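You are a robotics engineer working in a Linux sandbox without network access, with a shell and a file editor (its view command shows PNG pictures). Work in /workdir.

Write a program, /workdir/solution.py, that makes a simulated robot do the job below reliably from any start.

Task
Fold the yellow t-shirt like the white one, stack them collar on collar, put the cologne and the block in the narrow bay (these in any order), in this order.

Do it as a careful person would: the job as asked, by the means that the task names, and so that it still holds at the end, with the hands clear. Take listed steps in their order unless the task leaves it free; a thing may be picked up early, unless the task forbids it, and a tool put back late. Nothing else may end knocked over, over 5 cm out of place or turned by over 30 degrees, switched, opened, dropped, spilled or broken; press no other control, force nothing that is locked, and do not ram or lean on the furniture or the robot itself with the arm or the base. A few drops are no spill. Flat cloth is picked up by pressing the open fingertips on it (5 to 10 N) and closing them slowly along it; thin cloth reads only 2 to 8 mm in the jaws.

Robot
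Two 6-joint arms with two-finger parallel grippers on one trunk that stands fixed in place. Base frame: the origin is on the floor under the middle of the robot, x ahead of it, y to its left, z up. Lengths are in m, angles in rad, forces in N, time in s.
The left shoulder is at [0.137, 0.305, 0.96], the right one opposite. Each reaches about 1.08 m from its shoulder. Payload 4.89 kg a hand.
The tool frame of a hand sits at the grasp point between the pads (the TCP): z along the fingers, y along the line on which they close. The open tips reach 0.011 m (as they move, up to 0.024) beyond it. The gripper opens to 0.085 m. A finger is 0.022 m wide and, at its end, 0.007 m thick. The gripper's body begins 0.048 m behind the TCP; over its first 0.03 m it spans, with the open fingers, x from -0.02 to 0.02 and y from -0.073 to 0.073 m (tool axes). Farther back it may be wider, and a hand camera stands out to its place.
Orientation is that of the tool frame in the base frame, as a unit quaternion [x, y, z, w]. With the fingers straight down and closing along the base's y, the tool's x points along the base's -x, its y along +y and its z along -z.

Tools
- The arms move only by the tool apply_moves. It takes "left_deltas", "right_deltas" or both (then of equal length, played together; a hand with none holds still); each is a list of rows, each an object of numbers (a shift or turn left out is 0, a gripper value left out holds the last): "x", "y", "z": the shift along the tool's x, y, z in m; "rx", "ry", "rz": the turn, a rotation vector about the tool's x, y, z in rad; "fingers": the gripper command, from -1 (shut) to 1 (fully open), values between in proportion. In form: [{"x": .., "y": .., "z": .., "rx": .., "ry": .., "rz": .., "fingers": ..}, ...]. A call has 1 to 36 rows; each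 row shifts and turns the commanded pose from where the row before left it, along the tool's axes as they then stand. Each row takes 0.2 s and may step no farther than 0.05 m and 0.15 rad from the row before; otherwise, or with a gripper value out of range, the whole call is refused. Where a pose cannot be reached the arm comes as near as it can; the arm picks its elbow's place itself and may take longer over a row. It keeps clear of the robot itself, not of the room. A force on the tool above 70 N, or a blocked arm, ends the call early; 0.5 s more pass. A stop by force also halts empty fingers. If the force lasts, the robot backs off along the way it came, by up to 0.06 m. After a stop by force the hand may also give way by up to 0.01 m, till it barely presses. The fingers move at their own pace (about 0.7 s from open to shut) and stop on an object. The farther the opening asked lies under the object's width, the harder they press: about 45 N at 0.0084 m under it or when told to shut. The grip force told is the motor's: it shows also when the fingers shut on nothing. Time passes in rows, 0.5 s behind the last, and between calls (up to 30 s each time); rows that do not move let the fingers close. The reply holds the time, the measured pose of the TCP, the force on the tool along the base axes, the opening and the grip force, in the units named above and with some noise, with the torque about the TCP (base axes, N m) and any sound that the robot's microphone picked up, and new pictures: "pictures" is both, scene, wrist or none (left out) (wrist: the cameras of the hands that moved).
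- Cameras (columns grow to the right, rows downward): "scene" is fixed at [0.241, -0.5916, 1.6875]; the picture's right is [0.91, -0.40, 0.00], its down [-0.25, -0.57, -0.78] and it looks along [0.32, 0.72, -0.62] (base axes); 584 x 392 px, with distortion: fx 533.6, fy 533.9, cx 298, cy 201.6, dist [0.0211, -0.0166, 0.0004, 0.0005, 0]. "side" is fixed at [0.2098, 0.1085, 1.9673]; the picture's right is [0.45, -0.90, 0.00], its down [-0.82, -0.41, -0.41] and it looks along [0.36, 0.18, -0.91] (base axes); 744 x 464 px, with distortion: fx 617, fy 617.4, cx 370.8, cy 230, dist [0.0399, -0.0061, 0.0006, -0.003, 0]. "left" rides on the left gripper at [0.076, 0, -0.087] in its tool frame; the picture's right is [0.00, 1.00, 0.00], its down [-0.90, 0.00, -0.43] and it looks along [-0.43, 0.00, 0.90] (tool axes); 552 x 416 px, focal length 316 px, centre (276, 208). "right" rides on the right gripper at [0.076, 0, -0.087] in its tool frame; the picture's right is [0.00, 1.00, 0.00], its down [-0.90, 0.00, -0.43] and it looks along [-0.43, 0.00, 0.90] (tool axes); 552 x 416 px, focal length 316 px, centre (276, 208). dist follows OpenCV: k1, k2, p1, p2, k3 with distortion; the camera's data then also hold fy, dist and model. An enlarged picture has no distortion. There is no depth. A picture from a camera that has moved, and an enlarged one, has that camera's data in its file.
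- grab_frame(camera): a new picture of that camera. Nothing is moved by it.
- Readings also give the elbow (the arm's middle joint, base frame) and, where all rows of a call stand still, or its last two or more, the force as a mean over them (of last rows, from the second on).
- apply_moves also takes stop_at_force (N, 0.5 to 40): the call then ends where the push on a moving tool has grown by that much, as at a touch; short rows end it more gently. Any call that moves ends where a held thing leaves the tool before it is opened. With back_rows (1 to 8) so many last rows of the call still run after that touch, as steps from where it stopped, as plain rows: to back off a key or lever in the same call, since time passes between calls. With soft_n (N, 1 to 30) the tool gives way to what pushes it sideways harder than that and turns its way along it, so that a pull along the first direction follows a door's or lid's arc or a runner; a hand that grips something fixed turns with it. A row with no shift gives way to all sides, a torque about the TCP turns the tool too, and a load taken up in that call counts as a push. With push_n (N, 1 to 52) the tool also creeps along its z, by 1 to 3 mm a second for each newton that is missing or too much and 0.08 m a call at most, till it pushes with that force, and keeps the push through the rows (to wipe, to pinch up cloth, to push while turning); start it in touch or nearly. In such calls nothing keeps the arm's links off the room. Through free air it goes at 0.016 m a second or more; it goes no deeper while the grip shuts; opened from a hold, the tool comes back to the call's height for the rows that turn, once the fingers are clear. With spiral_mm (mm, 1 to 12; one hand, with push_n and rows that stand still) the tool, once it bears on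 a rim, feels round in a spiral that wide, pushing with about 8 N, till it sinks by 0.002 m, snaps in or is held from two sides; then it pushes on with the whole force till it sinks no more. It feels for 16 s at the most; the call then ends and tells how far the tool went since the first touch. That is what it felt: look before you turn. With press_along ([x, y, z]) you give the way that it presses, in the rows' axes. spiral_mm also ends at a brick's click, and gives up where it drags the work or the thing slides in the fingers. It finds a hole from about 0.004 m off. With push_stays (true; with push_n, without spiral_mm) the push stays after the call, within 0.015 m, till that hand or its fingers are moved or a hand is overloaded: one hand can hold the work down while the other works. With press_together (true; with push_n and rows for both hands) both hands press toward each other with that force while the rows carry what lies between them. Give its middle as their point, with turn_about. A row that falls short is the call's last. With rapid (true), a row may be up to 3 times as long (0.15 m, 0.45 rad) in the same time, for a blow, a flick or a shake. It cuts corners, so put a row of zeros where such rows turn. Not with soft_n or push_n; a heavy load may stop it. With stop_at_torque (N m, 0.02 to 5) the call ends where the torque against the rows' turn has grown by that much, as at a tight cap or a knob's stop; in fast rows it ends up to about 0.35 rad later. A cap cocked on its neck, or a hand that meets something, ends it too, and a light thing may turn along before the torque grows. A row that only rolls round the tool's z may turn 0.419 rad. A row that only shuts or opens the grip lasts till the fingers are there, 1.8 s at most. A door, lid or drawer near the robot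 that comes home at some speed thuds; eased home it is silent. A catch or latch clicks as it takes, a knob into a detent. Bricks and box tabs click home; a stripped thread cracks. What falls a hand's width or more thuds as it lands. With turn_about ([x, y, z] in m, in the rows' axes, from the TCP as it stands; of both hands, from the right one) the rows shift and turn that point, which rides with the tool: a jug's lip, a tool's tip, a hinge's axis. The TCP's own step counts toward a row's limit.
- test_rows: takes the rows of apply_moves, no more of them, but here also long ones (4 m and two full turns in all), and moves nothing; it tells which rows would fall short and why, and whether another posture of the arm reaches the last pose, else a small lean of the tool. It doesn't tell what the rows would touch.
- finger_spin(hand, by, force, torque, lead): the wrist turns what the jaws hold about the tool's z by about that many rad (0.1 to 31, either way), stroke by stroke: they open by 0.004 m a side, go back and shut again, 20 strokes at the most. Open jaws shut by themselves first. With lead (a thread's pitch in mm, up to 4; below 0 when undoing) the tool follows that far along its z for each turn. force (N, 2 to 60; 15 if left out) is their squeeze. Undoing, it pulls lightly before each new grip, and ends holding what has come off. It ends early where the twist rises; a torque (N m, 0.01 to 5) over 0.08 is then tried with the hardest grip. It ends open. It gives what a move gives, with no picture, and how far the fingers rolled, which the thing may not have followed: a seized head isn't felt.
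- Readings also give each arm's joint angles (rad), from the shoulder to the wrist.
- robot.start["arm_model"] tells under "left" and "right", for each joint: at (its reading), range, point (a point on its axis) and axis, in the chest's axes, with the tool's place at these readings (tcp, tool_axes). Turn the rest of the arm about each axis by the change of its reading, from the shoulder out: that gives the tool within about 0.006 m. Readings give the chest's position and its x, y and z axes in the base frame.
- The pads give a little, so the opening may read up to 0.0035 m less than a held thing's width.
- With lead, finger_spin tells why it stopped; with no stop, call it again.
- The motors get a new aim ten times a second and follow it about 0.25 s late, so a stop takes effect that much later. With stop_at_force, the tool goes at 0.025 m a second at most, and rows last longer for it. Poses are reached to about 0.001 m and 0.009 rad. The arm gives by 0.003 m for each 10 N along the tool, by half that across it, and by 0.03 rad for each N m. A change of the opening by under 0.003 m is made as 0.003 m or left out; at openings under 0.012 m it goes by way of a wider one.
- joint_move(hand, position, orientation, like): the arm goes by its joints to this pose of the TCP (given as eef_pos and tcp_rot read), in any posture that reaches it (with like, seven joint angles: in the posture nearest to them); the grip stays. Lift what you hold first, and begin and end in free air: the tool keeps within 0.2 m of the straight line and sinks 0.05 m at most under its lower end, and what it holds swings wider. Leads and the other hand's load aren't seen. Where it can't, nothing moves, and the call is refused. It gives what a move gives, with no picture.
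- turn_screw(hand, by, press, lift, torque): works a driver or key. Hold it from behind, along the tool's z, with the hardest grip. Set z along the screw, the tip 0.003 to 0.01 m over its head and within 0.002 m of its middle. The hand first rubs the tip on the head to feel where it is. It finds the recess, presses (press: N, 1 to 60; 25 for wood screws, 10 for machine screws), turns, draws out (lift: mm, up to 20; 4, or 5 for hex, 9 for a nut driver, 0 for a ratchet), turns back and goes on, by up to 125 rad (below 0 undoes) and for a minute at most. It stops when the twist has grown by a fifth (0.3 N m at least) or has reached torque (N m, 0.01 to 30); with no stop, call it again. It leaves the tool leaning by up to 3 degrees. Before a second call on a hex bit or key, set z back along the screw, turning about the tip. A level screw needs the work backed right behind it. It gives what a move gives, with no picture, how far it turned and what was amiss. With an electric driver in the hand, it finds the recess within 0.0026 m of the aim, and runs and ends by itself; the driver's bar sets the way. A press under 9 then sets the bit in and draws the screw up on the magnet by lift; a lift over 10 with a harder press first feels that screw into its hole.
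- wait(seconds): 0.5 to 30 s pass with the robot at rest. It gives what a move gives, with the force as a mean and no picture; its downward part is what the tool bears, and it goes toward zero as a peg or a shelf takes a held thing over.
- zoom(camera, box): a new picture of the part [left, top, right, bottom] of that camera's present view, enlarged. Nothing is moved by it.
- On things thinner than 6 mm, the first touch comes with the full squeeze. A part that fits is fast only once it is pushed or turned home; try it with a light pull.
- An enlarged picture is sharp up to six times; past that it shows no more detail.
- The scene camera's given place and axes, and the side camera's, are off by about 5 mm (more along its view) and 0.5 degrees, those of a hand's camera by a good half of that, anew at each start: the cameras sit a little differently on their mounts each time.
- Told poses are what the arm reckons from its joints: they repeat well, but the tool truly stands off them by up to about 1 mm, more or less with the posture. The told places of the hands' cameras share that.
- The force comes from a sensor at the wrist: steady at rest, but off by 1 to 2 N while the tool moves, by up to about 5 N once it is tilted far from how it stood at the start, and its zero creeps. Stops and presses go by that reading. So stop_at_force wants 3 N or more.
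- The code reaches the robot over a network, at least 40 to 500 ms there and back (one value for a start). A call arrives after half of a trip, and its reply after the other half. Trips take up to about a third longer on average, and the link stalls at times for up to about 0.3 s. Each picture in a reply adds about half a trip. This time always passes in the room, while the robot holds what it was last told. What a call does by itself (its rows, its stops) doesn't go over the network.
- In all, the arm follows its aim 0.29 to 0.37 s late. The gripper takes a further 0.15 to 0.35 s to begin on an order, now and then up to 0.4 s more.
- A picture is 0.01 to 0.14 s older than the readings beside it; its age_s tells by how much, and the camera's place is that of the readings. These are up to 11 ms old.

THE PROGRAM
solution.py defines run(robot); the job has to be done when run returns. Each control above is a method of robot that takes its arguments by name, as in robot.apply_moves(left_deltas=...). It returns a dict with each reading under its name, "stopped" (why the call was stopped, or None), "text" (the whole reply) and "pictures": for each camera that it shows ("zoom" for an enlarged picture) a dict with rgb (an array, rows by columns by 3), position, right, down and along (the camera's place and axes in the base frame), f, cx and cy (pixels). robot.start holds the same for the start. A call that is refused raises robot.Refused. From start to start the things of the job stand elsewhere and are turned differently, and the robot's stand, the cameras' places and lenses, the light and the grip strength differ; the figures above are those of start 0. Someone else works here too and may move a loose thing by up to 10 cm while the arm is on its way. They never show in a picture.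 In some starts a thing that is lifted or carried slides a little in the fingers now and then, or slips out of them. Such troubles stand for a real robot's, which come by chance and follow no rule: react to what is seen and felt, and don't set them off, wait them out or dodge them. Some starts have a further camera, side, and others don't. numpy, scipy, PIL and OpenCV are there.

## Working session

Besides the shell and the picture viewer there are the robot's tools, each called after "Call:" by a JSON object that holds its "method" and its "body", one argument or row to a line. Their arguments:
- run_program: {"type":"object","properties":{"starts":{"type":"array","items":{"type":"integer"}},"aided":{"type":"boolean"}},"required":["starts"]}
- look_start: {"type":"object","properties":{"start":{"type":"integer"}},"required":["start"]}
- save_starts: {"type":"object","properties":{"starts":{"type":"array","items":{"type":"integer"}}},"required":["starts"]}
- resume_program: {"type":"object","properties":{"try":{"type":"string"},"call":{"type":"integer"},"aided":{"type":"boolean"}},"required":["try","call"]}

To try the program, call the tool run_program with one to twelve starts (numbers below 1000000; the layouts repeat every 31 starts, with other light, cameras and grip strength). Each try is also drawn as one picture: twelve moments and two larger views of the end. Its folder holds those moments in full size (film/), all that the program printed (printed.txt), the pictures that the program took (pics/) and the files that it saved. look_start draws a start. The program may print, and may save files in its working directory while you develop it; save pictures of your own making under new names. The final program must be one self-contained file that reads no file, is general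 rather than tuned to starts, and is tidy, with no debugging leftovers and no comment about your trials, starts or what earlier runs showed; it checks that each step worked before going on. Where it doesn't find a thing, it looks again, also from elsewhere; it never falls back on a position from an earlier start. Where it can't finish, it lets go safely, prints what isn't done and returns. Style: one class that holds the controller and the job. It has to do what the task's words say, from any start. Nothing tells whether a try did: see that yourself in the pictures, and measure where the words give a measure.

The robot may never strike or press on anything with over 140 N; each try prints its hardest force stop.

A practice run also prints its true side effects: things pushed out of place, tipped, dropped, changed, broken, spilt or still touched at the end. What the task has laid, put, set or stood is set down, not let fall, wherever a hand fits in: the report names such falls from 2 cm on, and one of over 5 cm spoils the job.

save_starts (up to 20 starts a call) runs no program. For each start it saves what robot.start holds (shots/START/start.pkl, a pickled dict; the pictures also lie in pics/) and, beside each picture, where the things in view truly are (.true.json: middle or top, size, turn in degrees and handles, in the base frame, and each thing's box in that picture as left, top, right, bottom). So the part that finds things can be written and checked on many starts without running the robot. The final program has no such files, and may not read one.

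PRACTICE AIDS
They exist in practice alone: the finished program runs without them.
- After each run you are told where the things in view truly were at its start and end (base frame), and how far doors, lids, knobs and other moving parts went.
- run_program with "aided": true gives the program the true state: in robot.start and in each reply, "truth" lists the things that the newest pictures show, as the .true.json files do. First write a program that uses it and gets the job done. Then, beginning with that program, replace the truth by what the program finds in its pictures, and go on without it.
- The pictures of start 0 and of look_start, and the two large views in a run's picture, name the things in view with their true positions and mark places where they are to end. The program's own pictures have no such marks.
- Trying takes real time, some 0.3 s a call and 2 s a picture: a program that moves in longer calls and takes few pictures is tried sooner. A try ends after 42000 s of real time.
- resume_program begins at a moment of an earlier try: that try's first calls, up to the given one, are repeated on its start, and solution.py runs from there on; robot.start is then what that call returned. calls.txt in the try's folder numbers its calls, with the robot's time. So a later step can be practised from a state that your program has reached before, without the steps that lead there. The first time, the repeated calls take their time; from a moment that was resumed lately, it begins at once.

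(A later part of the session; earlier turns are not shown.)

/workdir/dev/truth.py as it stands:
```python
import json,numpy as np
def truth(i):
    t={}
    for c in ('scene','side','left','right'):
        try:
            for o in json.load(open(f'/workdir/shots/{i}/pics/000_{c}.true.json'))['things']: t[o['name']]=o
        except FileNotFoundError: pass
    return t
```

Call:
{"method": "run_program", "body": {
  "starts": [1012,1013,1014,1015,1016,1017,1018,1019,1020,1021,1022,1023],
  "aided": false
}}

```text
start 1012: the program ran to its end; ended at 505 s after 203 calls; force stops 0; side effects: none; picture: runs/029_start1012/film.png
truly, at the start (base frame, m): yellow t-shirt middle [0.654, 0.516, 0.766], its own corners (two of the hem, then the upper outer ends) [[0.67, 0.526, 0.741], [0.604, 0.535, 0.741], [0.562, 0.539, 0.745], [0.752, 0.523, 0.741]], the middle of its top edge [0.562, 0.586, 0.741], 24% lying open; cologne middle [0.767, 0.151, 0.785], turned -81.0 degrees; narrow bay top [0.413, 0.664, 0.744], turned 31.0 degrees; block middle [0.832, 0.315, 0.76], turned 174.0 degrees; teal gift tray middle [0.533, 0.736, 0.757], turned -59.0 degrees; folded white t-shirt middle [0.565, 0.755, 0.754], turned -59.0 degrees
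truly, at the end (base frame, m): yellow t-shirt middle [0.554, 0.745, 0.778], its own corners (two of the hem, then the upper outer ends) [[0.601, 0.824, 0.777], [0.629, 0.784, 0.766], [0.57, 0.79, 0.766], [0.593, 0.715, 0.778]], the middle of its top edge [0.638, 0.803, 0.772], 27% lying open; cologne middle [0.385, 0.702, 0.789], turned -37.0 degrees; narrow bay top [0.411, 0.659, 0.744], turned 30.0 degrees; block middle [0.436, 0.616, 0.764], turned -150.0 degrees; toy car middle [0.544, -0.559, 0.831], turned -126.0 degrees; box lid middle [0.389, -0.714, 0.897], turned -135.0 degrees; ball of jute twine middle [0.7, -0.403, 0.837], turned -117.0 degrees; gift box middle [0.389, -0.714, 0.848], turned -135.0 degrees
  18.6 s: the table is 0.740 m high
  24.7 s: moving the cologne aside
  70.4 s: moving the block aside
 104.4 s: hanging the shirt by its corners
 127.2 s: the shirt hangs 0.33 m wide
 145.4 s: hanging the shirt by its shoulders
 169.7 s: the shirt hangs 0.21 m wide
 186.3 s: the shirt is flat; its worst fault (sides) is 2.6 times the allowance
 186.3 s: hanging the shirt by its hem
 209.8 s: the shirt hangs 0.25 m wide
 228.8 s: the shirt is flat; its worst fault (sides) is 1.8 times the allowance
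 228.8 s: hanging the shirt by its shoulders
 253.3 s: the shirt hangs 0.29 m wide
 270.9 s: the shirt is flat; its worst fault (top) is 0.6 times the allowance
 270.9 s: hanging the shirt by its middle
 294.6 s: the shirt hangs 0.29 m wide
 309.3 s: the shirt is halved; its worst fault (length) is 0.8 times the allowance
 317.8 s: sliding the tray
 338.3 s: the shirt is halved; its worst fault (length) is 0.8 times the allowance
 341.8 s: folding the sides under and laying the shirt on the white one
 419.1 s: the shirt is folded; its worst fault (jutting) is 0.7 times the allowance
 420.6 s: sliding the tray
 445.1 s: putting the cologne into the bay
 476.0 s: putting the block into the bay
 504.7 s: the job is done

start 1013: the program ran to its end; ended at 940 s after 329 calls; force stops 0; side effects: none; picture: runs/029_start1013/film.png
truly, at the start (base frame, m): yellow t-shirt middle [0.781, -0.226, 0.766], its own corners (two of the hem, then the upper outer ends) [[0.799, -0.231, 0.741], [0.76, -0.177, 0.741], [0.734, -0.144, 0.745], [0.854, -0.293, 0.741]], the middle of its top edge [0.769, -0.112, 0.741], 24% lying open; cologne middle [0.7, -0.491, 0.785], turned -22.0 degrees; narrow bay top [0.752, 0.216, 0.744], turned -1.0 degrees; block middle [0.906, -0.478, 0.76], turned 137.0 degrees
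truly, at the end (base frame, m): yellow t-shirt middle [0.921, 0.214, 0.775], its own corners (two of the hem, then the upper outer ends) [[1.042, 0.242, 0.769], [1.006, 0.197, 0.767], [0.939, 0.246, 0.779], [0.944, 0.173, 0.766]], the middle of its top edge [1.028, 0.203, 0.774], 28% lying open; cologne middle [0.746, 0.168, 0.789], turned -11.0 degrees; narrow bay top [0.751, 0.216, 0.744], turned -2.0 degrees; block middle [0.752, 0.268, 0.764], turned 177.0 degrees
  25.0 s: the table is 0.740 m high
  31.9 s: moving the block aside
  70.8 s: moving the cologne aside
  96.6 s: hanging the shirt by its corners
 123.7 s: the shirt hangs 0.37 m wide
 144.4 s: the shirt is flat; its worst fault (sides) is 13.2 times the allowance
 144.4 s: hanging the shirt by its shoulders
 168.7 s: the shirt hangs 0.25 m wide
 187.4 s: the shirt is flat; its worst fault (chest) is 1.5 times the allowance
 187.4 s: hanging the shirt by its hem
 208.3 s: the shirt hangs 0.25 m wide
 226.1 s: the shirt is flat; its worst fault (sides) is 0.9 times the allowance
 226.1 s: hanging the shirt by its middle
 252.0 s: the shirt hangs 0.28 m wide
 266.9 s: the shirt is halved; its worst fault (chest) is 2.1 times the allowance
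 266.9 s: hanging the shirt by its corners
 287.7 s: the shirt hangs 0.26 m wide
 302.2 s: hanging the shirt by its hem
 322.8 s: the shirt hangs 0.24 m wide
 345.6 s: hanging the shirt by its shoulders
 370.7 s: the shirt hangs 0.29 m wide
 390.8 s: the shirt is flat; its worst fault (top) is 0.9 times the allowance
 390.8 s: hanging the shirt by its middle
 416.9 s: the shirt hangs 0.29 m wide
 432.0 s: the shirt is halved; its worst fault (hem) is 1.1 times the allowance
 432.0 s: hanging the shirt by its corners
 456.2 s: the shirt hangs 0.24 m wide
 471.7 s: pulling the shirt within reach of both hands
 488.9 s: hanging the shirt by its corners
 511.4 s: the shirt hangs 0.49 m wide
 524.9 s: hanging the shirt by its shoulders
 548.3 s: the shirt hangs 0.28 m wide
 565.5 s: hanging the shirt by its hem
 590.0 s: the shirt hangs 0.24 m wide
 608.4 s: the shirt is flat; its worst fault (sides) is 0.5 times the allowance
 608.4 s: hanging the shirt by its middle
 634.4 s: the shirt hangs 0.30 m wide
 651.8 s: the shirt is halved; its worst fault (hem) is 0.6 times the allowance
 662.9 s: sliding the tray
 689.0 s: the shirt is halved; its worst fault (hem) is 0.6 times the allowance
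 697.0 s: folding the sides under and laying the shirt on the white one
 800.9 s: the shirt is folded; its worst fault (jutting) is 0.4 times the allowance
 802.6 s: sliding the tray
 835.4 s: putting the cologne into the bay
 891.3 s: putting the block into the bay
 940.1 s: the job is done

start 1014: the program ran to its end; ended at 536 s after 203 calls; force stops 0; side effects: none; picture: runs/029_start1014/film.png
truly, at the start (base frame, m): yellow t-shirt middle [0.678, 0.467, 0.766], its own corners (two of the hem, then the upper outer ends) [[0.697, 0.472, 0.741], [0.636, 0.5, 0.741], [0.598, 0.517, 0.745], [0.774, 0.444, 0.741]], the middle of its top edge [0.613, 0.562, 0.741], 24% lying open; cologne middle [0.978, 0.143, 0.785], turned 128.0 degrees; narrow bay top [0.419, 0.673, 0.744], turned 60.0 degrees; block middle [0.823, 0.127, 0.76], turned -32.0 degrees; toy car middle [0.58, -0.523, 0.831], turned -126.0 degrees; box lid middle [0.424, -0.679, 0.897], turned -135.0 degrees; gift box middle [0.424, -0.679, 0.848], turned -135.0 degrees; ball of jute twine middle [0.735, -0.368, 0.837], turned -117.0 degrees; teal gift tray middle [0.49, 0.794, 0.757], turned -30.0 degrees; folded white t-shirt middle [0.509, 0.827, 0.754], turned -30.0 degrees
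truly, at the end (base frame, m): yellow t-shirt middle [0.499, 0.815, 0.777], its own corners (two of the hem, then the upper outer ends) [[0.543, 0.866, 0.768], [0.581, 0.88, 0.766], [0.485, 0.84, 0.774], [0.556, 0.816, 0.766]], the middle of its top edge [0.555, 0.908, 0.766], 27% lying open; cologne middle [0.365, 0.702, 0.789], turned -171.0 degrees; narrow bay top [0.411, 0.675, 0.744], turned 59.0 degrees; block middle [0.452, 0.652, 0.764], turned 59.0 degrees; toy car middle [0.58, -0.523, 0.831], turned -126.0 degrees; box lid middle [0.424, -0.679, 0.897], turned -135.0 degrees; gift box middle [0.424, -0.679, 0.848], turned -135.0 degrees; ball of jute twine middle [0.735, -0.368, 0.837], turned -117.0 degrees
  17.7 s: the table is 0.740 m high
  42.0 s: sliding the tray
  62.7 s: moving the cologne aside
  99.0 s: moving the block aside
 134.8 s: hanging the shirt by its corners
 159.7 s: the shirt hangs 0.36 m wide
 180.8 s: pulling the shirt within reach of both hands
 210.7 s: the shirt is flat; its worst fault (sides) is 14.4 times the allowance
 210.7 s: hanging the shirt by its shoulders
 238.0 s: the shirt hangs 0.27 m wide
 256.4 s: the shirt is flat; its worst fault (hem) is 0.7 times the allowance
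 256.4 s: hanging the shirt by its middle
 283.6 s: the shirt hangs 0.30 m wide
 303.9 s: the shirt is halved; its worst fault (hem) is 0.3 times the allowance
 314.4 s: sliding the tray
 344.2 s: the shirt is halved; its worst fault (hem) is 0.3 times the allowance
 349.2 s: folding the sides under and laying the shirt on the white one
 429.4 s: the shirt is folded; its worst fault (collar) is 0.4 times the allowance
 431.5 s: sliding the tray
 465.9 s: putting the cologne into the bay
 501.2 s: putting the block into the bay
 535.4 s: the job is done

start 1015: the program ran to its end; ended at 529 s after 192 calls; force stops 0; side effects: none; picture: runs/029_start1015/film.png
truly, at the start (base frame, m): yellow t-shirt middle [0.858, -0.367, 0.766], its own corners (two of the hem, then the upper outer ends) [[0.877, -0.369, 0.741], [0.829, -0.323, 0.741], [0.797, -0.295, 0.745], [0.942, -0.419, 0.741]], the middle of its top edge [0.826, -0.257, 0.741], 24% lying open; cologne middle [0.803, -0.644, 0.785], turned -118.0 degrees; narrow bay top [0.701, 0.104, 0.744], turned -6.0 degrees; block middle [0.899, -0.541, 0.76], turned -36.0 degrees; teal gift tray middle [0.84, 0.091, 0.757], turned -96.0 degrees
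truly, at the end (base frame, m): yellow t-shirt middle [0.867, 0.081, 0.778], its own corners (two of the hem, then the upper outer ends) [[0.944, 0.082, 0.777], [0.947, 0.038, 0.766], [0.893, 0.1, 0.788], [0.9, 0.052, 0.767]], the middle of its top edge [0.981, 0.101, 0.769], 28% lying open; cologne middle [0.706, 0.151, 0.789], turned -99.0 degrees; narrow bay top [0.704, 0.104, 0.744], turned -6.0 degrees; block middle [0.696, 0.032, 0.764], turned -6.0 degrees
  26.4 s: the table is 0.740 m high
  33.5 s: moving the cologne aside
  71.3 s: moving the block aside
  97.4 s: hanging the shirt by its corners
 127.6 s: the shirt hangs 0.38 m wide
 146.7 s: the shirt is flat; its worst fault (sides) is 13.5 times the allowance
 146.7 s: hanging the shirt by its shoulders
 171.9 s: the shirt hangs 0.27 m wide
 193.7 s: the shirt is flat; its worst fault (hem) is 1.0 times the allowance
 193.7 s: hanging the shirt by its middle
 224.0 s: the shirt hangs 0.30 m wide
 245.9 s: the shirt is halved; its worst fault (top) is 0.7 times the allowance
 257.0 s: sliding the tray
 280.0 s: the shirt is halved; its worst fault (top) is 0.7 times the allowance
 287.3 s: folding the sides under and laying the shirt on the white one
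 390.8 s: the shirt is folded; its worst fault (jutting) is 0.6 times the allowance
 392.5 s: sliding the tray
 423.1 s: putting the cologne into the bay
 480.8 s: putting the block into the bay
 529.1 s: the job is done

start 1016: the program ran to its end; ended at 1711 s after 565 calls; force stops 0; side effects: none; picture: runs/029_start1016/film.png
truly, at the start (base frame, m): yellow t-shirt middle [0.897, -0.222, 0.766], its own corners (two of the hem, then the upper outer ends) [[0.916, -0.221, 0.741], [0.862, -0.181, 0.741], [0.828, -0.157, 0.745], [0.986, -0.264, 0.741]], the middle of its top edge [0.851, -0.116, 0.741], 24% lying open; cologne middle [0.74, -0.45, 0.785], turned -38.0 degrees; narrow bay top [0.717, 0.095, 0.744], turned 8.0 degrees; block middle [0.823, -0.579, 0.76], turned 61.0 degrees; ball of jute twine middle [0.26, -0.83, 0.837], turned -162.0 degrees; toy car middle [0.04, -0.83, 0.831], turned -171.0 degrees; teal gift tray middle [0.855, 0.114, 0.757], turned -82.0 degrees
truly, at the end (base frame, m): yellow t-shirt middle [0.883, 0.12, 0.776], its own corners (two of the hem, then the upper outer ends) [[0.984, 0.155, 0.766], [0.982, 0.111, 0.766], [0.898, 0.146, 0.782], [0.917, 0.073, 0.766]], the middle of its top edge [0.99, 0.136, 0.775], 27% lying open; cologne middle [0.704, 0.146, 0.789], turned -19.0 degrees; narrow bay top [0.716, 0.098, 0.744], turned 8.0 degrees; block middle [0.72, 0.026, 0.764], turned 98.0 degrees
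nging the shirt by its corners
 477.5 s: the shirt hangs 0.24 m wide
 493.6 s: drawing the shirt out by one corner
 526.9 s: pulling the shirt within reach of both hands
 545.4 s: hanging the shirt by its corners
 573.3 s: the shirt hangs 0.45 m wide
 591.6 s: hanging the shirt by its corners
 617.1 s: the shirt hangs 0.32 m wide
 635.4 s: hanging the shirt by its shoulders
 660.9 s: the shirt hangs 0.21 m wide
 679.8 s: hanging the shirt by its shoulders
 701.0 s: the shirt hangs 0.20 m wide
 720.3 s: hanging the shirt by its corners
 752.7 s: the shirt hangs 0.44 m wide
 771.8 s: pulling the shirt within reach of both hands
 789.9 s: hanging the shirt by its hem
 826.0 s: the shirt hangs 0.25 m wide
 844.6 s: the shirt is flat; its worst fault (hem) is 1.2 times the allowance
 844.6 s: hanging the shirt by its middle
 870.2 s: the shirt hangs 0.29 m wide
 884.1 s: the shirt is halved; its worst fault (hem) is 0.7 times the allowance
 891.8 s: folding the sides under and laying the shirt on the white one
 975.2 s: the shirt is folded; its worst fault (size) is 1.1 times the allowance
 975.2 s: drawing the shirt out by one corner
1008.6 s: pulling the shirt within reach of both hands
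1028.0 s: drawing the shirt out by one corner
1053.9 s: pulling the shirt within reach of both hands
1071.9 s: hanging the shirt by its corners
1089.9 s: the hold on the shirt was lost
1101.2 s: hanging the shirt by its corners
1130.0 s: the shirt hangs 0.47 m wide
1150.5 s: hanging the shirt by its corners
1177.2 s: the hold on the shirt was lost
1187.5 s: drawing the shirt out by one corner
1213.6 s: hanging the shirt by its corners
1245.3 s: the shirt hangs 0.39 m wide
1267.4 s: hanging the shirt by its corners
1298.2 s: the shirt hangs 0.46 m wide
1317.2 s: hanging the shirt by its hem
1342.6 s: the shirt hangs 0.25 m wide
1360.9 s: hanging the shirt by its shoulders
1384.5 s: the shirt hangs 0.27 m wide
1403.9 s: hanging the shirt by its hem
1429.3 s: the shirt hangs 0.25 m wide
1448.0 s: the shirt is flat; its worst fault (hem) is 0.3 times the allowance
1448.0 s: hanging the shirt by its middle
1475.2 s: the shirt hangs 0.29 m wide
1491.5 s: the shirt is halved; its worst fault (hem) is 0.8 times the allowance
1499.7 s: folding the sides under and laying the shirt on the white one
1592.0 s: the shirt is folded; its worst fault (edges) is 0.3 times the allowance
1606.3 s: putting the cologne into the bay
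1663.6 s: putting the block into the bay
1710.5 s: the job is done

start 1017: the program ran to its end; ended at 475 s after 195 calls; force stops 0; side effects: none; picture: runs/029_start1017/film.png
truly, at the start (base frame, m): yellow t-shirt middle [0.795, 0.361, 0.766], its own corners (two of the hem, then the upper outer ends) [[0.811, 0.37, 0.741], [0.746, 0.383, 0.741], [0.704, 0.39, 0.745], [0.893, 0.361, 0.741]], the middle of its top edge [0.709, 0.437, 0.741], 24% lying open; cologne middle [0.896, 0.133, 0.785], turned -145.0 degrees; narrow bay top [0.375, 0.605, 0.744], turned 31.0 degrees; block middle [0.917, -0.004, 0.76], turned -130.0 degrees; toy car middle [0.615, -0.629, 0.831], turned -126.0 degrees; teal gift tray middle [0.496, 0.676, 0.757], turned -59.0 degrees; ball of jute twine middle [0.771, -0.474, 0.837], turned -117.0 degrees; box lid middle [0.459, -0.785, 0.897], turned -135.0 degrees; folded white t-shirt middle [0.528, 0.695, 0.754], turned -59.0 degrees; gift box middle [0.459, -0.785, 0.848], turned -135.0 degrees
truly, at the end (base frame, m): yellow t-shirt middle [0.519, 0.685, 0.777], its own corners (two of the hem, then the upper outer ends) [[0.597, 0.741, 0.768], [0.594, 0.715, 0.766], [0.51, 0.728, 0.766], [0.537, 0.706, 0.781]], the middle of its top edge [0.607, 0.743, 0.768], 27% lying open; cologne middle [0.401, 0.554, 0.789], turned -104.0 degrees; narrow bay top [0.375, 0.601, 0.744], turned 30.0 degrees; block middle [0.352, 0.642, 0.764], turned -150.0 degrees; toy car middle [0.615, -0.629, 0.831], turned -126.0 degrees; box lid middle [0.459, -0.785, 0.897], turned -135.0 degrees; teal gift tray middle [0.496, 0.671, 0.757], turned -60.0 degrees; ball of jute twine middle [0.771, -0.474,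 0.837], turned -117.0 degrees; folded white t-shirt middle [0.529, 0.688, 0.754], turned -60.0 degrees; gift box middle [0.459, -0.785, 0.848], turned -135.0 degrees
  17.4 s: the table is 0.740 m high
  27.4 s: moving the block aside
  61.8 s: moving the cologne aside
  99.4 s: hanging the shirt by its corners
 126.7 s: the shirt hangs 0.38 m wide
 147.0 s: the shirt is flat; its worst fault (sides) is 13.9 times the allowance
 147.0 s: hanging the shirt by its shoulders
 171.5 s: the shirt hangs 0.23 m wide
 188.0 s: the shirt is flat; its worst fault (top) is 0.8 times the allowance
 188.0 s: hanging the shirt by its middle
 212.8 s: the shirt hangs 0.30 m wide
 229.4 s: the shirt is halved; its worst fault (top) is 0.4 times the allowance
 237.6 s: sliding the tray
 258.3 s: the shirt is halved; its worst fault (top) is 0.4 times the allowance
 261.6 s: folding the sides under and laying the shirt on the white one
 336.8 s: the shirt is folded; its worst fault (jutting) is 0.5 times the allowance
 338.4 s: sliding the tray
 362.3 s: putting the cologne into the bay
 404.2 s: moving the block aside
 441.7 s: putting the block into the bay
 474.6 s: the job is done

start 1018: the program ran to its end; ended at 678 s after 213 calls; force stops 0; side effects: none; picture: runs/029_start1018/film.png
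truly, at the start (base frame, m): yellow t-shirt middle [0.756, -0.204, 0.766], its own corners (two of the hem, then the upper outer ends) [[0.773, -0.213, 0.741], [0.747, -0.151, 0.741], [0.73, -0.113, 0.745], [0.811, -0.286, 0.741]], the middle of its top edge [0.771, -0.09, 0.741], 24% lying open; cologne middle [0.869, -0.534, 0.785], turned 1.0 degrees; narrow bay top [0.753, 0.065, 0.744], turned -7.0 degrees; block middle [0.722, -0.554, 0.76], turned 71.0 degrees; ball of jute twine middle [0.21, -0.88, 0.837], turned -162.0 degrees; teal gift tray middle [0.892, 0.049, 0.757], turned -97.0 degrees
truly, at the end (base frame, m): yellow t-shirt middle [0.92, 0.049, 0.776], its own corners (two of the hem, then the upper outer ends) [[1.027, 0.057, 0.766], [1.013, 0.008, 0.766], [0.956, 0.089, 0.766], [0.929, 0.049, 0.781]], the middle of its top edge [1.029, 0.048, 0.769], 27% lying open; cologne middle [0.761, 0.117, 0.789], turned 11.0 degrees; narrow bay top [0.753, 0.065, 0.744], turned -7.0 degrees; block middle [0.748, 0.016, 0.764], turned 84.0 degrees
  32.0 s: the table is 0.739 m high
  39.1 s: moving the block aside
  79.3 s: moving the cologne aside
 120.0 s: hanging the shirt by its corners
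 146.7 s: the shirt hangs 0.37 m wide
 169.2 s: the shirt is flat; its worst fault (sides) is 14.1 times the allowance
 169.2 s: hanging the shirt by its shoulders
 197.8 s: the shirt hangs 0.36 m wide
 219.3 s: hanging the shirt by its corners
 254.3 s: the shirt hangs 0.27 m wide
 278.4 s: the shirt is flat; its worst fault (top) is 3.2 times the allowance
 278.4 s: hanging the shirt by its corners
 308.1 s: the shirt hangs 0.26 m wide
 328.2 s: the shirt is flat; its worst fault (top) is 4.2 times the allowance
 328.2 s: hanging the shirt by its hem
 354.0 s: the shirt hangs 0.25 m wide
 376.1 s: the shirt is flat; its worst fault (hem) is 0.5 times the allowance
 376.1 s: hanging the shirt by its middle
 404.8 s: the shirt hangs 0.29 m wide
 420.5 s: the shirt is halved; its worst fault (hem) is 0.6 times the allowance
 430.4 s: folding the sides under and laying the shirt on the white one
 545.4 s: the shirt is folded; its worst fault (edges) is 0.3 times the allowance
 561.8 s: putting the cologne into the bay
 625.5 s: putting the block into the bay
 677.8 s: the job is done

start 1019: the program ran to its end; ended at 762 s after 277 calls; force stops 0; side effects: none; picture: runs/029_start1019/film.png
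truly, at the start (base frame, m): yellow t-shirt middle [0.755, 0.447, 0.766], its own corners (two of the hem, then the upper outer ends) [[0.77, 0.459, 0.741], [0.703, 0.459, 0.741], [0.661, 0.458, 0.745], [0.852, 0.467, 0.741]], the middle of its top edge [0.655, 0.504, 0.741], 24% lying open; cologne middle [0.758, 0.184, 0.785], turned 42.0 degrees; narrow bay top [0.434, 0.58, 0.744], turned 54.0 degrees; block middle [0.845, 0.177, 0.76], turned 1.0 degrees; teal gift tray middle [0.516, 0.693, 0.757], turned -36.0 degrees; folded white t-shirt middle [0.538, 0.723, 0.754], turned -36.0 degrees
truly, at the end (base frame, m): yellow t-shirt middle [0.528, 0.705, 0.776], its own corners (two of the hem, then the upper outer ends) [[0.581, 0.818, 0.766], [0.577, 0.773, 0.766], [0.498, 0.748, 0.766], [0.557, 0.697, 0.773]], the middle of its top edge [0.589, 0.793, 0.775], 27% lying open; cologne middle [0.392, 0.606, 0.789], turned 112.0 degrees; narrow bay top [0.434, 0.576, 0.744], turned 53.0 degrees; block middle [0.471, 0.544, 0.764], turned 53.0 degrees; toy car middle [0.615, -0.629, 0.831], turned -126.0 degrees; ball of jute twine middle [0.771, -0.474, 0.837], turned -117.0 degrees; teal gift tray middle [0.518, 0.689, 0.757], turned -37.0 degrees; gift box middle [0.459, -0.785, 0.848], turned -135.0 degrees; folded white t-shirt middle [0.539, 0.719, 0.754], turned -36.0 degrees
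  19.8 s: the table is 0.740 m high
  26.5 s: moving the block aside
  64.6 s: moving the cologne aside
 102.3 s: hanging the shirt by its corners
 127.6 s: the shirt hangs 0.37 m wide
 146.7 s: the shirt is flat; its worst fault (sides) is 14.0 times the allowance
 146.7 s: hanging the shirt by its shoulders
 177.8 s: the shirt hangs 0.35 m wide
 196.1 s: hanging the shirt by its corners
 222.6 s: the shirt hangs 0.33 m wide
 240.9 s: the shirt is flat; its worst fault (chest) is 3.8 times the allowance
 240.9 s: hanging the shirt by its corners
 267.6 s: the shirt hangs 0.44 m wide
 287.0 s: hanging the shirt by its corners
 313.3 s: the shirt hangs 0.33 m wide
 331.6 s: the shirt is flat; its worst fault (hem) is 0.9 times the allowance
 331.6 s: hanging the shirt by its middle
 359.2 s: the shirt hangs 0.28 m wide
 379.1 s: hanging the shirt by its corners
 401.5 s: the shirt hangs 0.32 m wide
 419.8 s: hanging the shirt by its corners
 442.2 s: the shirt hangs 0.43 m wide
 461.6 s: hanging the shirt by its hem
 487.2 s: the shirt hangs 0.25 m wide
 505.1 s: the shirt is flat; its worst fault (top) is 0.6 times the allowance
 505.1 s: hanging the shirt by its middle
 531.5 s: the shirt hangs 0.30 m wide
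 552.3 s: the shirt is halved; its worst fault (hem) is 0.6 times the allowance
 560.9 s: sliding the tray
 582.0 s: the shirt is halved; its worst fault (hem) is 0.6 times the allowance
 585.9 s: folding the sides under and laying the shirt on the white one
 668.0 s: the shirt is folded; its worst fault (jutting) is 0.6 times the allowance
 669.8 s: sliding the tray
 693.9 s: putting the cologne into the bay
 728.4 s: putting the block into the bay
 761.6 s: the job is done

start 1020: the program ran to its end; ended at 1576 s after 588 calls; force stops 0; side effects: none; picture: runs/029_start1020/film.png
truly, at the start (base frame, m): yellow t-shirt middle [0.836, -0.194, 0.766], its own corners (two of the hem, then the upper outer ends) [[0.855, -0.194, 0.741], [0.803, -0.153, 0.741], [0.77, -0.127, 0.745], [0.924, -0.24, 0.741]], the middle of its top edge [0.795, -0.087, 0.741], 24% lying open; cologne middle [0.861, -0.415, 0.785], turned -13.0 degrees; narrow bay top [0.779, 0.137, 0.744], turned 11.0 degrees; block middle [0.686, -0.47, 0.76], turned -51.0 degrees
truly, at the end (base frame, m): yellow t-shirt middle [0.95, 0.166, 0.776], its own corners (two of the hem, then the upper outer ends) [[1.033, 0.2, 0.768], [1.037, 0.16, 0.766], [0.978, 0.221, 0.766], [0.983, 0.147, 0.775]], the middle of its top edge [1.062, 0.183, 0.767], 29% lying open; cologne middle [0.799, 0.092, 0.789], turned 7.0 degrees; narrow bay top [0.783, 0.137, 0.744], turned 10.0 degrees; block middle [0.781, 0.191, 0.764], turned 10.0 degrees
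hanging the shirt by its corners
 701.2 s: the shirt hangs 0.16 m wide
 719.0 s: pulling the shirt within reach of both hands
 738.5 s: hanging the shirt by its shoulders
 760.4 s: the shirt hangs 0.36 m wide
 783.0 s: hanging the shirt by its hem
 804.1 s: the shirt hangs 0.24 m wide
 822.0 s: the shirt is flat; its worst fault (sides) is 1.3 times the allowance
 822.0 s: hanging the shirt by its middle
 849.7 s: the shirt hangs 0.29 m wide
 865.5 s: the shirt is halved; its worst fault (hem) is 1.2 times the allowance
 865.5 s: hanging the shirt by its corners
 886.9 s: the shirt hangs 0.26 m wide
 903.9 s: hanging the shirt by its hem
 927.5 s: the shirt hangs 0.25 m wide
 945.1 s: the shirt is flat; its worst fault (hem) is 1.8 times the allowance
 945.1 s: hanging the shirt by its shoulders
 964.5 s: the hold on the shirt was lost
 977.1 s: the shirt is flat; its worst fault (hem) is 1.8 times the allowance
 977.1 s: hanging the shirt by its shoulders
1002.4 s: the shirt hangs 0.29 m wide
1022.8 s: the shirt is flat; its worst fault (top) is 0.3 times the allowance
1022.8 s: hanging the shirt by its middle
1048.5 s: the shirt hangs 0.28 m wide
1064.2 s: the shirt is halved; its worst fault (hem) is 1.3 times the allowance
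1064.2 s: hanging the shirt by its corners
1086.6 s: the shirt hangs 0.23 m wide
1102.0 s: hanging the shirt by its corners
1122.7 s: the shirt hangs 0.35 m wide
1142.7 s: pulling the shirt within reach of both hands
1165.7 s: hanging the shirt by its shoulders
1185.7 s: the shirt hangs 0.29 m wide
1204.1 s: the shirt is flat; its worst fault (top) is 2.6 times the allowance
1204.1 s: hanging the shirt by its hem
1227.6 s: the shirt hangs 0.24 m wide
1245.1 s: the shirt is flat; its worst fault (chest) is 1.7 times the allowance
1245.1 s: hanging the shirt by its shoulders
1265.0 s: the shirt hangs 0.23 m wide
1282.4 s: the shirt is flat; its worst fault (top) is 0.9 times the allowance
1282.4 s: hanging the shirt by its middle
1311.8 s: the shirt hangs 0.29 m wide
1327.0 s: the shirt is halved; its worst fault (top) is 0.4 times the allowance
1337.6 s: sliding the tray
1359.0 s: the shirt is halved; its worst fault (top) is 0.4 times the allowance
1366.0 s: folding the sides under and laying the shirt on the white one
1446.1 s: the shirt is folded; its worst fault (size) is 0.7 times the allowance
1447.7 s: sliding the tray
1477.9 s: putting the cologne into the bay
1531.3 s: putting the block into the bay
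1576.2 s: the job is done

start 1021: the program ran to its end; ended at 697 s after 237 calls; force stops 0; side effects: none; picture: runs/029_start1021/film.png
truly, at the start (base frame, m): yellow t-shirt middle [0.829, -0.274, 0.766], its own corners (two of the hem, then the upper outer ends) [[0.848, -0.273, 0.741], [0.794, -0.234, 0.741], [0.759, -0.21, 0.745], [0.919, -0.314, 0.741]], the middle of its top edge [0.782, -0.169, 0.741], 24% lying open; cologne middle [0.85, -0.479, 0.785], turned 0.0 degrees; narrow bay top [0.728, 0.027, 0.744], turned 11.0 degrees; block middle [0.706, -0.453, 0.76], turned -156.0 degrees
truly, at the end (base frame, m): yellow t-shirt middle [0.901, 0.063, 0.776], its own corners (two of the hem, then the upper outer ends) [[1.007, 0.109, 0.767], [0.972, 0.037, 0.77], [0.903, 0.087, 0.776], [0.953, 0.042, 0.766]], the middle of its top edge [1.003, 0.066, 0.77], 29% lying open; cologne middle [0.722, 0.081, 0.789], turned 33.0 degrees; narrow bay top [0.729, 0.028, 0.744], turned 10.0 degrees; block middle [0.737, -0.02, 0.764], turned -79.0 degrees
  28.3 s: the table is 0.740 m high
  35.2 s: moving the block aside
  75.7 s: moving the cologne aside
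 107.1 s: hanging the shirt by its corners
 137.5 s: the shirt hangs 0.38 m wide
 159.6 s: the shirt is flat; its worst fault (sides) is 13.5 times the allowance
 159.6 s: hanging the shirt by its shoulders
 186.8 s: the shirt hangs 0.22 m wide
 208.1 s: pulling the shirt within reach of both hands
 236.8 s: hanging the shirt by its shoulders
 263.6 s: the shirt hangs 0.24 m wide
 285.3 s: the shirt is flat; its worst fault (waist) is 1.7 times the allowance
 285.3 s: hanging the shirt by its hem
 312.3 s: the shirt hangs 0.24 m wide
 332.5 s: the shirt is flat; its worst fault (top) is 0.5 times the allowance
 332.5 s: hanging the shirt by its middle
 361.2 s: the shirt hangs 0.29 m wide
 380.5 s: the shirt is halved; its worst fault (hem) is 0.4 times the allowance
 394.3 s: sliding the tray
 419.8 s: the shirt is halved; its worst fault (hem) is 0.4 times the allowance
 428.3 s: folding the sides under and laying the shirt on the white one
 443.7 s: pinching again, since the lower half seems to have been missed
 545.6 s: the shirt is folded; its worst fault (size) is 0.8 times the allowance
 547.9 s: sliding the tray
 581.7 s: putting the cologne into the bay
 642.4 s: putting the block into the bay
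 697.3 s: the job is done

start 1022: the program ran to its end; ended at 642 s after 247 calls; force stops 0; side effects: none; picture: runs/029_start1022/film.png
truly, at the start (base frame, m): yellow t-shirt middle [0.861, -0.414, 0.766], its own corners (two of the hem, then the upper outer ends) [[0.875, -0.426, 0.741], [0.864, -0.36, 0.741], [0.856, -0.319, 0.745], [0.897, -0.506, 0.741]], the middle of its top edge [0.901, -0.306, 0.741], 24% lying open; cologne middle [0.795, -0.545, 0.785], turned -137.0 degrees; narrow bay top [0.709, -0.029, 0.744], turned 0.0 degrees; block middle [0.71, -0.708, 0.76], turned 12.0 degrees; teal gift tray middle [0.849, -0.029, 0.757], turned -90.0 degrees; folded white t-shirt middle [0.887, -0.029, 0.754], turned -90.0 degrees
truly, at the end (base frame, m): yellow t-shirt middle [0.871, -0.041, 0.776], its own corners (two of the hem, then the upper outer ends) [[0.965, -0.037, 0.774], [0.945, -0.079, 0.769], [0.91, -0.012, 0.775], [0.898, -0.073, 0.771]], the middle of its top edge [0.986, -0.042, 0.768], 29% lying open; cologne middle [0.711, 0.011, 0.789], turned -156.0 degrees; narrow bay top [0.708, -0.034, 0.744], turned 0.0 degrees; block middle [0.709, -0.088, 0.764], turned 0.0 degrees
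  19.5 s: the table is 0.740 m high
  43.3 s: sliding the tray
  64.1 s: moving the cologne aside
  98.8 s: pulling the shirt within reach of both hands
 114.9 s: hanging the shirt by its corners
 137.9 s: the shirt hangs 0.36 m wide
 155.7 s: the shirt is flat; its worst fault (sides) is 13.3 times the allowance
 155.7 s: hanging the shirt by its shoulders
 185.1 s: the shirt hangs 0.26 m wide
 207.4 s: the shirt is flat; its worst fault (sides) is 1.8 times the allowance
 207.4 s: hanging the shirt by its shoulders
 232.8 s: the shirt hangs 0.28 m wide
 253.5 s: the shirt is flat; its worst fault (top) is 1.3 times the allowance
 253.5 s: hanging the shirt by its hem
 278.4 s: the shirt hangs 0.25 m wide
 296.4 s: hanging the shirt by its shoulders
 321.4 s: the shirt hangs 0.23 m wide
 339.0 s: the shirt is flat; its worst fault (hem) is 0.9 times the allowance
 339.0 s: hanging the shirt by its middle
 363.3 s: the shirt hangs 0.29 m wide
 377.2 s: the shirt is halved; its worst fault (top) is 0.3 times the allowance
 388.0 s: sliding the tray
 410.2 s: the shirt is halved; its worst fault (top) is 0.3 times the allowance
 417.4 s: folding the sides under and laying the shirt on the white one
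 517.2 s: the shirt is folded; its worst fault (size) is 0.8 times the allowance
 518.9 s: sliding the tray
 548.1 s: putting the cologne into the bay
 597.0 s: putting the block into the bay
 641.6 s: the job is done

start 1023: the program ran to its end; ended at 491 s after 202 calls; force stops 0; side effects: none; picture: runs/029_start1023/film.png
truly, at the start (base frame, m): yellow t-shirt middle [0.765, 0.332, 0.766], its own corners (two of the hem, then the upper outer ends) [[0.784, 0.334, 0.741], [0.726, 0.368, 0.741], [0.69, 0.389, 0.745], [0.858, 0.299, 0.741]], the middle of its top edge [0.709, 0.432, 0.741], 24% lying open; cologne middle [0.957, 0.074, 0.785], turned 121.0 degrees; narrow bay top [0.487, 0.579, 0.744], turned 61.0 degrees; block middle [0.83, 0.054, 0.76], turned 76.0 degrees; toy car middle [0.615, -0.629, 0.831], turned -126.0 degrees; ball of jute twine middle [0.771, -0.474, 0.837], turned -117.0 degrees; box lid middle [0.46, -0.785, 0.897], turned -135.0 degrees; gift box middle [0.46, -0.785, 0.848], turned -135.0 degrees; teal gift tray middle [0.555, 0.702, 0.757], turned -29.0 degrees; folded white t-shirt middle [0.573, 0.735, 0.754], turned -29.0 degrees
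truly, at the end (base frame, m): yellow t-shirt middle [0.561, 0.725, 0.777], its own corners (two of the hem, then the upper outer ends) [[0.584, 0.799, 0.769], [0.636, 0.783, 0.766], [0.564, 0.77, 0.766], [0.572, 0.767, 0.78]], the middle of its top edge [0.575, 0.835, 0.766], 28% lying open; cologne middle [0.439, 0.599, 0.789], turned -170.0 degrees; narrow bay top [0.486, 0.576, 0.744], turned 61.0 degrees; block middle [0.528, 0.554, 0.764], turned 151.0 degrees; toy car middle [0.615, -0.629, 0.831], turned -126.0 degrees; box lid middle [0.46, -0.785, 0.897], turned -135.0 degrees; ball of jute twine middle [0.771, -0.474, 0.837], turned -117.0 degrees; gift box middle [0.46, -0.785, 0.848], turned -135.0 degrees; teal gift tray middle [0.554, 0.698, 0.757], turned -29.0 degrees
  17.3 s: the table is 0.740 m high
  23.7 s: moving the cologne aside
  53.6 s: moving the cologne aside
  78.3 s: moving the block aside
 118.5 s: hanging the shirt by its corners
 143.0 s: the shirt hangs 0.36 m wide
 161.5 s: the shirt is flat; its worst fault (sides) is 14.0 times the allowance
 161.5 s: hanging the shirt by its shoulders
 185.6 s: the shirt hangs 0.24 m wide
 202.2 s: the shirt is flat; its worst fault (chest) is 1.1 times the allowance
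 202.2 s: hanging the shirt by its hem
 226.3 s: the shirt hangs 0.26 m wide
 244.8 s: the shirt is flat; its worst fault (chest) is 0.9 times the allowance
 244.8 s: hanging the shirt by its middle
 269.4 s: the shirt hangs 0.28 m wide
 284.4 s: the shirt is halved; its worst fault (top) is 0.9 times the allowance
 292.8 s: sliding the tray
 312.2 s: the shirt is halved; its worst fault (top) is 0.9 times the allowance
 315.6 s: folding the sides under and laying the shirt on the white one
 334.5 s: pinching again, since the lower half seems to have been missed
 402.8 s: the shirt is folded; its worst fault (size) is 0.9 times the allowance
 404.3 s: sliding the tray
 425.7 s: putting the cologne into the bay
 459.7 s: putting the block into the bay
 490.7 s: the job is done
```

```bash
cd /workdir && md5sum solution.py final_v2.py && ls runs/029_start1012 runs/029_start1012/film && ls runs/029_start1012/pics | tail -12 && ls dev && python3 -c "
from PIL import Image
print(Image.open('runs/029_start1012/film.png').size)"
```

```text
d7173d0a7461e82040131ebe50133451  solution.py
d7173d0a7461e82040131ebe50133451  final_v2.py
runs/029_start1012:
calls.txt
film
film.png
pics
printed.txt
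solution.py

runs/029_start1012/film:
00_0s.png
01_25s.png
02_56s.png
03_82s.png
04_111s.png
05_143s.png
06_175s.png
07_223s.png
08_281s.png
09_353s.png
10_417s.png
11_505s.png
223_left.json
223_left.png
225_left.json
225_left.png
227_left.json
227_left.png
237_left.json
237_left.png
239_left.json
239_left.png
241_left.json
241_left.png
base.py
brief.sh
build.sh
corners.pkl
devjob.py
e1.py
e10.py
e11.py
e12.py
e13.py
e14.py
e15.py
e16.py
e17.py
e18.py
e2.py
e3.py
e4.py
e5.py
e6.py
e7.py
e8.py
e9.py
ed.py
fits.py
geo.py
kin.py
kinsim.py
lib.py
messy.pkl
mk.sh
rows.py
rows2.py
sheet.py
shots.py
shots2.py
show.py
strip.py
t_blue.py
t_c.py
t_chest.py
t_col.py
t_cornerdata.py
t_cornerfit.py
t_crease.py
t_cz.py
t_end.py
t_flaw.py
t_frz.py
t_gap.py
t_geo.py
t_groove.py
t_half.py
t_hem.py
t_home.py
t_kin.py
t_lay.py
t_lying.py
t_meas.py
t_mem.py
t_messy.py
t_own.py
t_pairs.py
t_park.py
t_pat.py
t_pic.py
t_plan.py
t_plan2.py
t_pred.py
t_pull.py
t_pull2.py
t_reg.py
t_room.py
t_seq.py
t_shots.py
t_side.py
t_st.py
t_tab.py
t_table.py
t_things.py
t_tmp.py
t_tp.py
t_tr.py
t_turn.py
t_wpinch.py
tables.pkl
tail.py
truth.py
(1280, 1000)
```

View /workdir/runs/029_start1012/film.png

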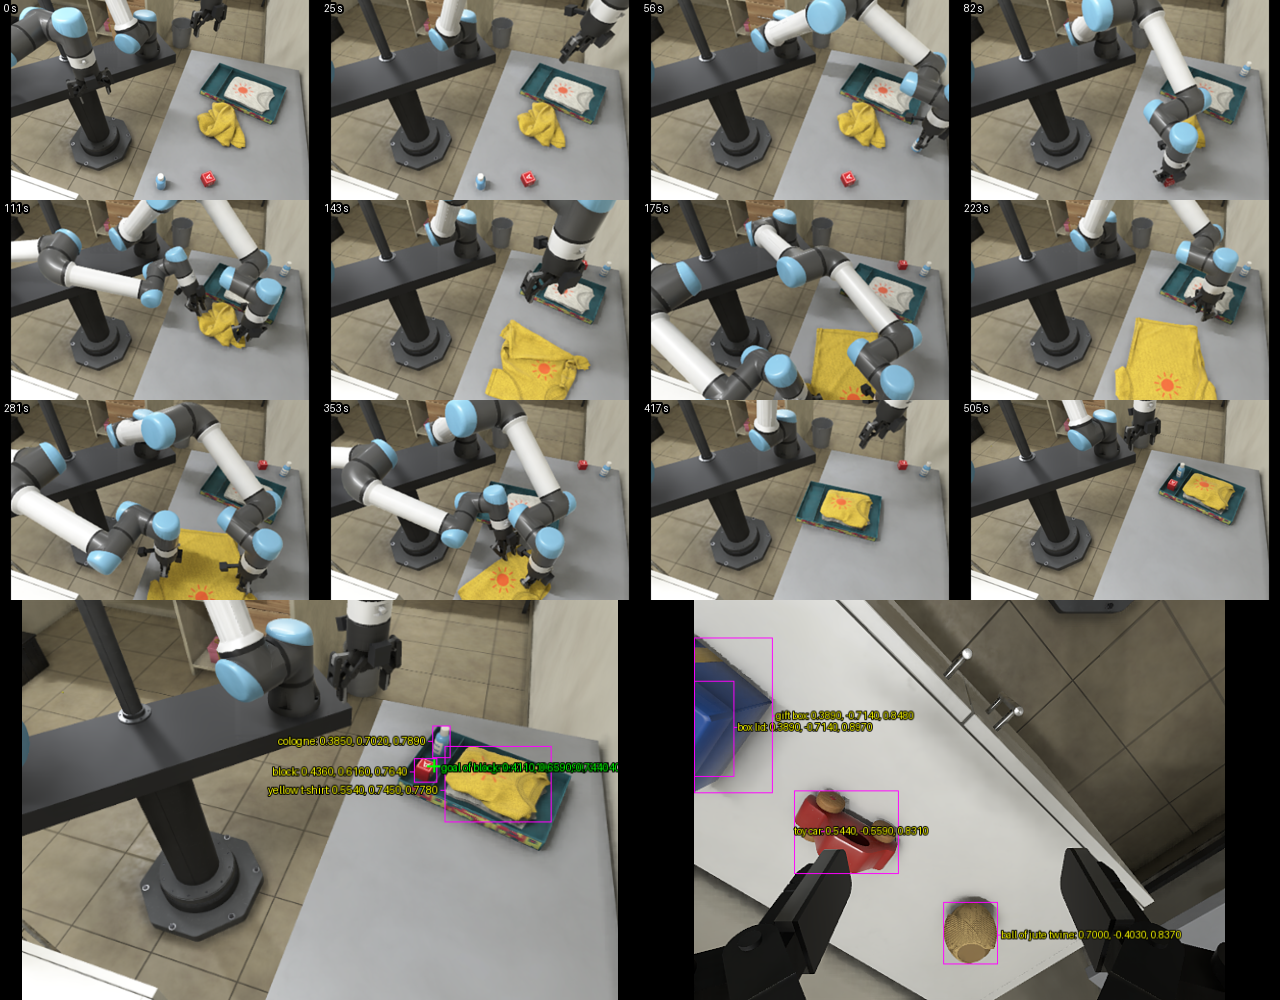

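```bash
cd /workdir && cat dev/t_end.py; cat runs/029_start1012/pics/241_left.json; tail -30 runs/029_start1012/calls.txt; ls runs/029_start1012/pics | grep png | tr '\n' ' '
```

```text
from lib import *
import os
# usage: t_end.py px cols run/seeNN ... : rectifies the last hand picture before that call into the pile's frame
def pile_map(j,p,h,size=0.32):
    t=(np.arange(int(size*1000))+.5)*.001-size/2; U,V=np.meshgrid(t,-t); g=j.pile['centre']+U[...,None]*j.pile['along']+V[...,None]*left_of(j.pile['along'])
    return j.rectify(p,g,j.z+h),U,V
if __name__=='__main__':
  ims=[];labs=[]
  for a in sys.argv[3:]:
    f='/workdir/runs/'+a+'.pkl'; j,v,d=loadsee(f); R=os.path.dirname(f)
    calls=[l.split() for l in open(R+'/calls.txt')]; n=sum(c[-1] in('grab_frame','zoom') for c in calls[:d['call']])
    fs=[x for x in sorted(glob.glob(R+'/pics/*.png')) if '/000_' not in x][:n]; p=loadpic([x for x in fs if x.endswith(('left.png','right.png'))][-1])
    (rgb,ok),U,V=pile_map(j,p,0.04); m=largest(j.coloured(rgb,'yellow')); L,W=j.pile['size']/2
    print(a,'eye',j.within(j.pile,p['position'][:2]),'u',np.array([U[m].min()+L,U[m].max()-L]),'v',np.array([V[m].min()+W,V[m].max()-W]),j.pile['size'],'top',d['truth']['top_z'] if d['truth'] else '')
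    im=cv2.resize(bgr(rgb*190/np.median(rgb[m][:,0])),(int(sys.argv[1]),)*2); k=int(sys.argv[1])/0.32
    cv2.rectangle(im,(int((.16-L)*k),int((.16-W)*k)),(int((.16+L)*k),int((.16+W)*k)),(255,0,0),1); ims.append(im); labs.append(a)
  sheet(ims,'/workdir/view/a.png',int(sys.argv[2]),labels=labs)
{"position": [0.4328, 0.6148, 1.1883], "right": [-0.4611, 0.8873, 0.0056], "down": [0.8785, 0.4556, 0.1439], "along": [0.1251, 0.0713, -0.9896], "f": 316.5, "cx": 276.0, "cy": 208.0, "age_s": 0.019}174 449.7 s grab_frame
175 451.5 s apply_moves
176 455.7 s apply_moves
177 457.6 s apply_moves
178 464.2 s apply_moves
179 465.8 s apply_moves
180 467.6 s apply_moves
181 468.8 s apply_moves
182 470.7 s apply_moves
183 470.8 s grab_frame
184 473.3 s apply_moves
185 473.4 s grab_frame
186 476.0 s apply_moves
187 476.0 s grab_frame
188 479.3 s apply_moves
189 479.4 s grab_frame
190 480.9 s apply_moves
191 483.8 s apply_moves
192 485.7 s apply_moves
193 492.3 s apply_moves
194 493.9 s apply_moves
195 495.7 s apply_moves
196 497.0 s apply_moves
197 498.8 s apply_moves
198 498.9 s grab_frame
199 500.7 s apply_moves
200 500.7 s grab_frame
201 502.5 s apply_moves
202 502.6 s grab_frame
203 504.7 s apply_moves
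000_left.png 000_right.png 000_scene.png 000_side.png 004_left.png 006_left.png 007_scene.png 012_left.png 015_left.png 016_zoom.png 019_left.png 033_left.png 036_left.png 050_left.png 052_left.png 053_zoom.png 069_left.png 070_zoom.png 072_left.png 073_zoom.png 088_left.png 089_zoom.png 091_left.png 092_zoom.png 106_left.png 107_zoom.png 109_left.png 110_zoom.png 124_left.png 125_zoom.png 127_left.png 128_zoom.png 141_left.png 142_zoom.png 144_left.png 147_left.png 156_left.png 158_left.png 159_zoom.png 161_left.png 191_left.png 192_zoom.png 194_left.png 196_left.png 205_left.png 207_left.png 209_left.png 211_left.png 221_left.png 223_left.png 225_left.png 227_left.png 237_left.png 239_left.png 241_left.png 
```

```bash
cd /workdir && cat dev/lib.py | head -60; cat dev/sheet.py | head -30
```

```text
import glob,pickle,sys,time,json
sys.path.insert(0,'/workdir/dev')
from sheet import sheet
from truth import truth
exec(''.join(open(f).read() for f in sorted(glob.glob('/workdir/src/[a-y]*_*.py'))))
np.set_printoptions(precision=3,suppress=True,linewidth=220)
class Fake:
    def __init__(s,i): s.start=pickle.load(open(f'/workdir/shots/{i}/start.pkl','rb'))
def bgr(a): return np.clip(a,0,255).astype(np.uint8)[...,::-1].copy()
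def poly(j,im,grid,pts,col,closed=True,t=1): cv2.polylines(im,[np.round(j.cell_of(grid,pts)).astype(np.int32)],closed,col,t)
def boxpts(b): return b['centre']+np.array([[1,1],[1,-1],[-1,-1],[-1,1]])*b['size']/2@np.array([b['along'],left_of(b['along'])])
def tablepts(t): return t['corner']+np.array([[0,0],[1,0],[1,1],[0,1]])*t['size']@t['axes']
def loadpic(f):
    d=json.load(open(f[:-4]+'.json')); p={k:(np.array(v) if isinstance(v,list) else v) for k,v in d.items()}
    p['rgb']=cv2.imread(f)[...,::-1].copy(); h,w=p['rgb'].shape[:2]; fr=np.ones((h,w),bool)
    if f.endswith(('left.png','right.png')): fr[255:,:175]=False; fr[255:,385:]=False
    p['free']=fr; return p
def loadsee(f):
    d=pickle.load(open(f,'rb')); n=d['rgb'].shape[0]; grid=Job.grid(d['centre'],n*MAP_STEP+1e-6,MAP_STEP); mask=np.unpackbits(d['mask'])[:n*n].reshape(n,n)>0
    o=max(cv2.findContours(mask.astype(np.uint8),cv2.RETR_EXTERNAL,cv2.CHAIN_APPROX_NONE)[0],key=len)
    v=dict(grid=grid,rgb=d['rgb'].astype(np.float32),mask=mask,outline=Job.place_of(grid,o[:,0]),area=mask.sum()*1e-6)
    import re; j=Job(Fake(int(re.search(r'start(\d+)',f).group(1))%31))
    for k in('table','tray','pile','things','z','bay'): setattr(j,k,d.get(k))
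    for t in j.things.values(): t.setdefault('lying',False)
    v=j.describe(grid,v['rgb'],mask); j.shirt_at=grid[mask].mean(0); j.shirt_outline=v['outline'][::8]
    return j,v,d
def cropsee(j,v,im,size=0.6,out=None):
    c=j.cell_of(v['grid'],(v['outline'].min(0)+v['outline'].max(0))/2); n=int(size*1000); r=cv2.getRectSubPix(im,(n,n),(float(c[0]),float(c[1])))
    return cv2.resize(r,(out,out),interpolation=cv2.INTER_AREA) if out else r
import cv2, numpy as np, sys
def sheet(files, out, cols=3, w=None, labels=None):
    ims=[]
    for i,f in enumerate(files):
        im=cv2.imread(f) if isinstance(f,str) else f.copy()
        if im is None: im=np.zeros((300,400,3),np.uint8)
        if w: im=cv2.resize(im,(w,int(im.shape[0]*w/im.shape[1])),interpolation=cv2.INTER_AREA if w<im.shape[1] else cv2.INTER_CUBIC)
        lab=labels[i] if labels else (f.split('/')[-1] if isinstance(f,str) else str(i))
        cv2.putText(im,str(lab),(4,16),0,0.5,(0,0,0),3); cv2.putText(im,str(lab),(4,16),0,0.5,(255,255,255),1)
        ims.append(im)
    H=max(i.shape[0] for i in ims); W=max(i.shape[1] for i in ims)
    rows=(len(ims)+cols-1)//cols
    S=np.zeros((rows*H,cols*W,3),np.uint8)
    for k,im in enumerate(ims):
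        r,c=divmod(k,cols); S[r*H:r*H+im.shape[0],c*W:c*W+im.shape[1]]=im
    cv2.imwrite(out,S)
if __name__=='__main__':
    sheet(sys.argv[4:],sys.argv[1],int(sys.argv[2]),int(sys.argv[3]) or None)
```

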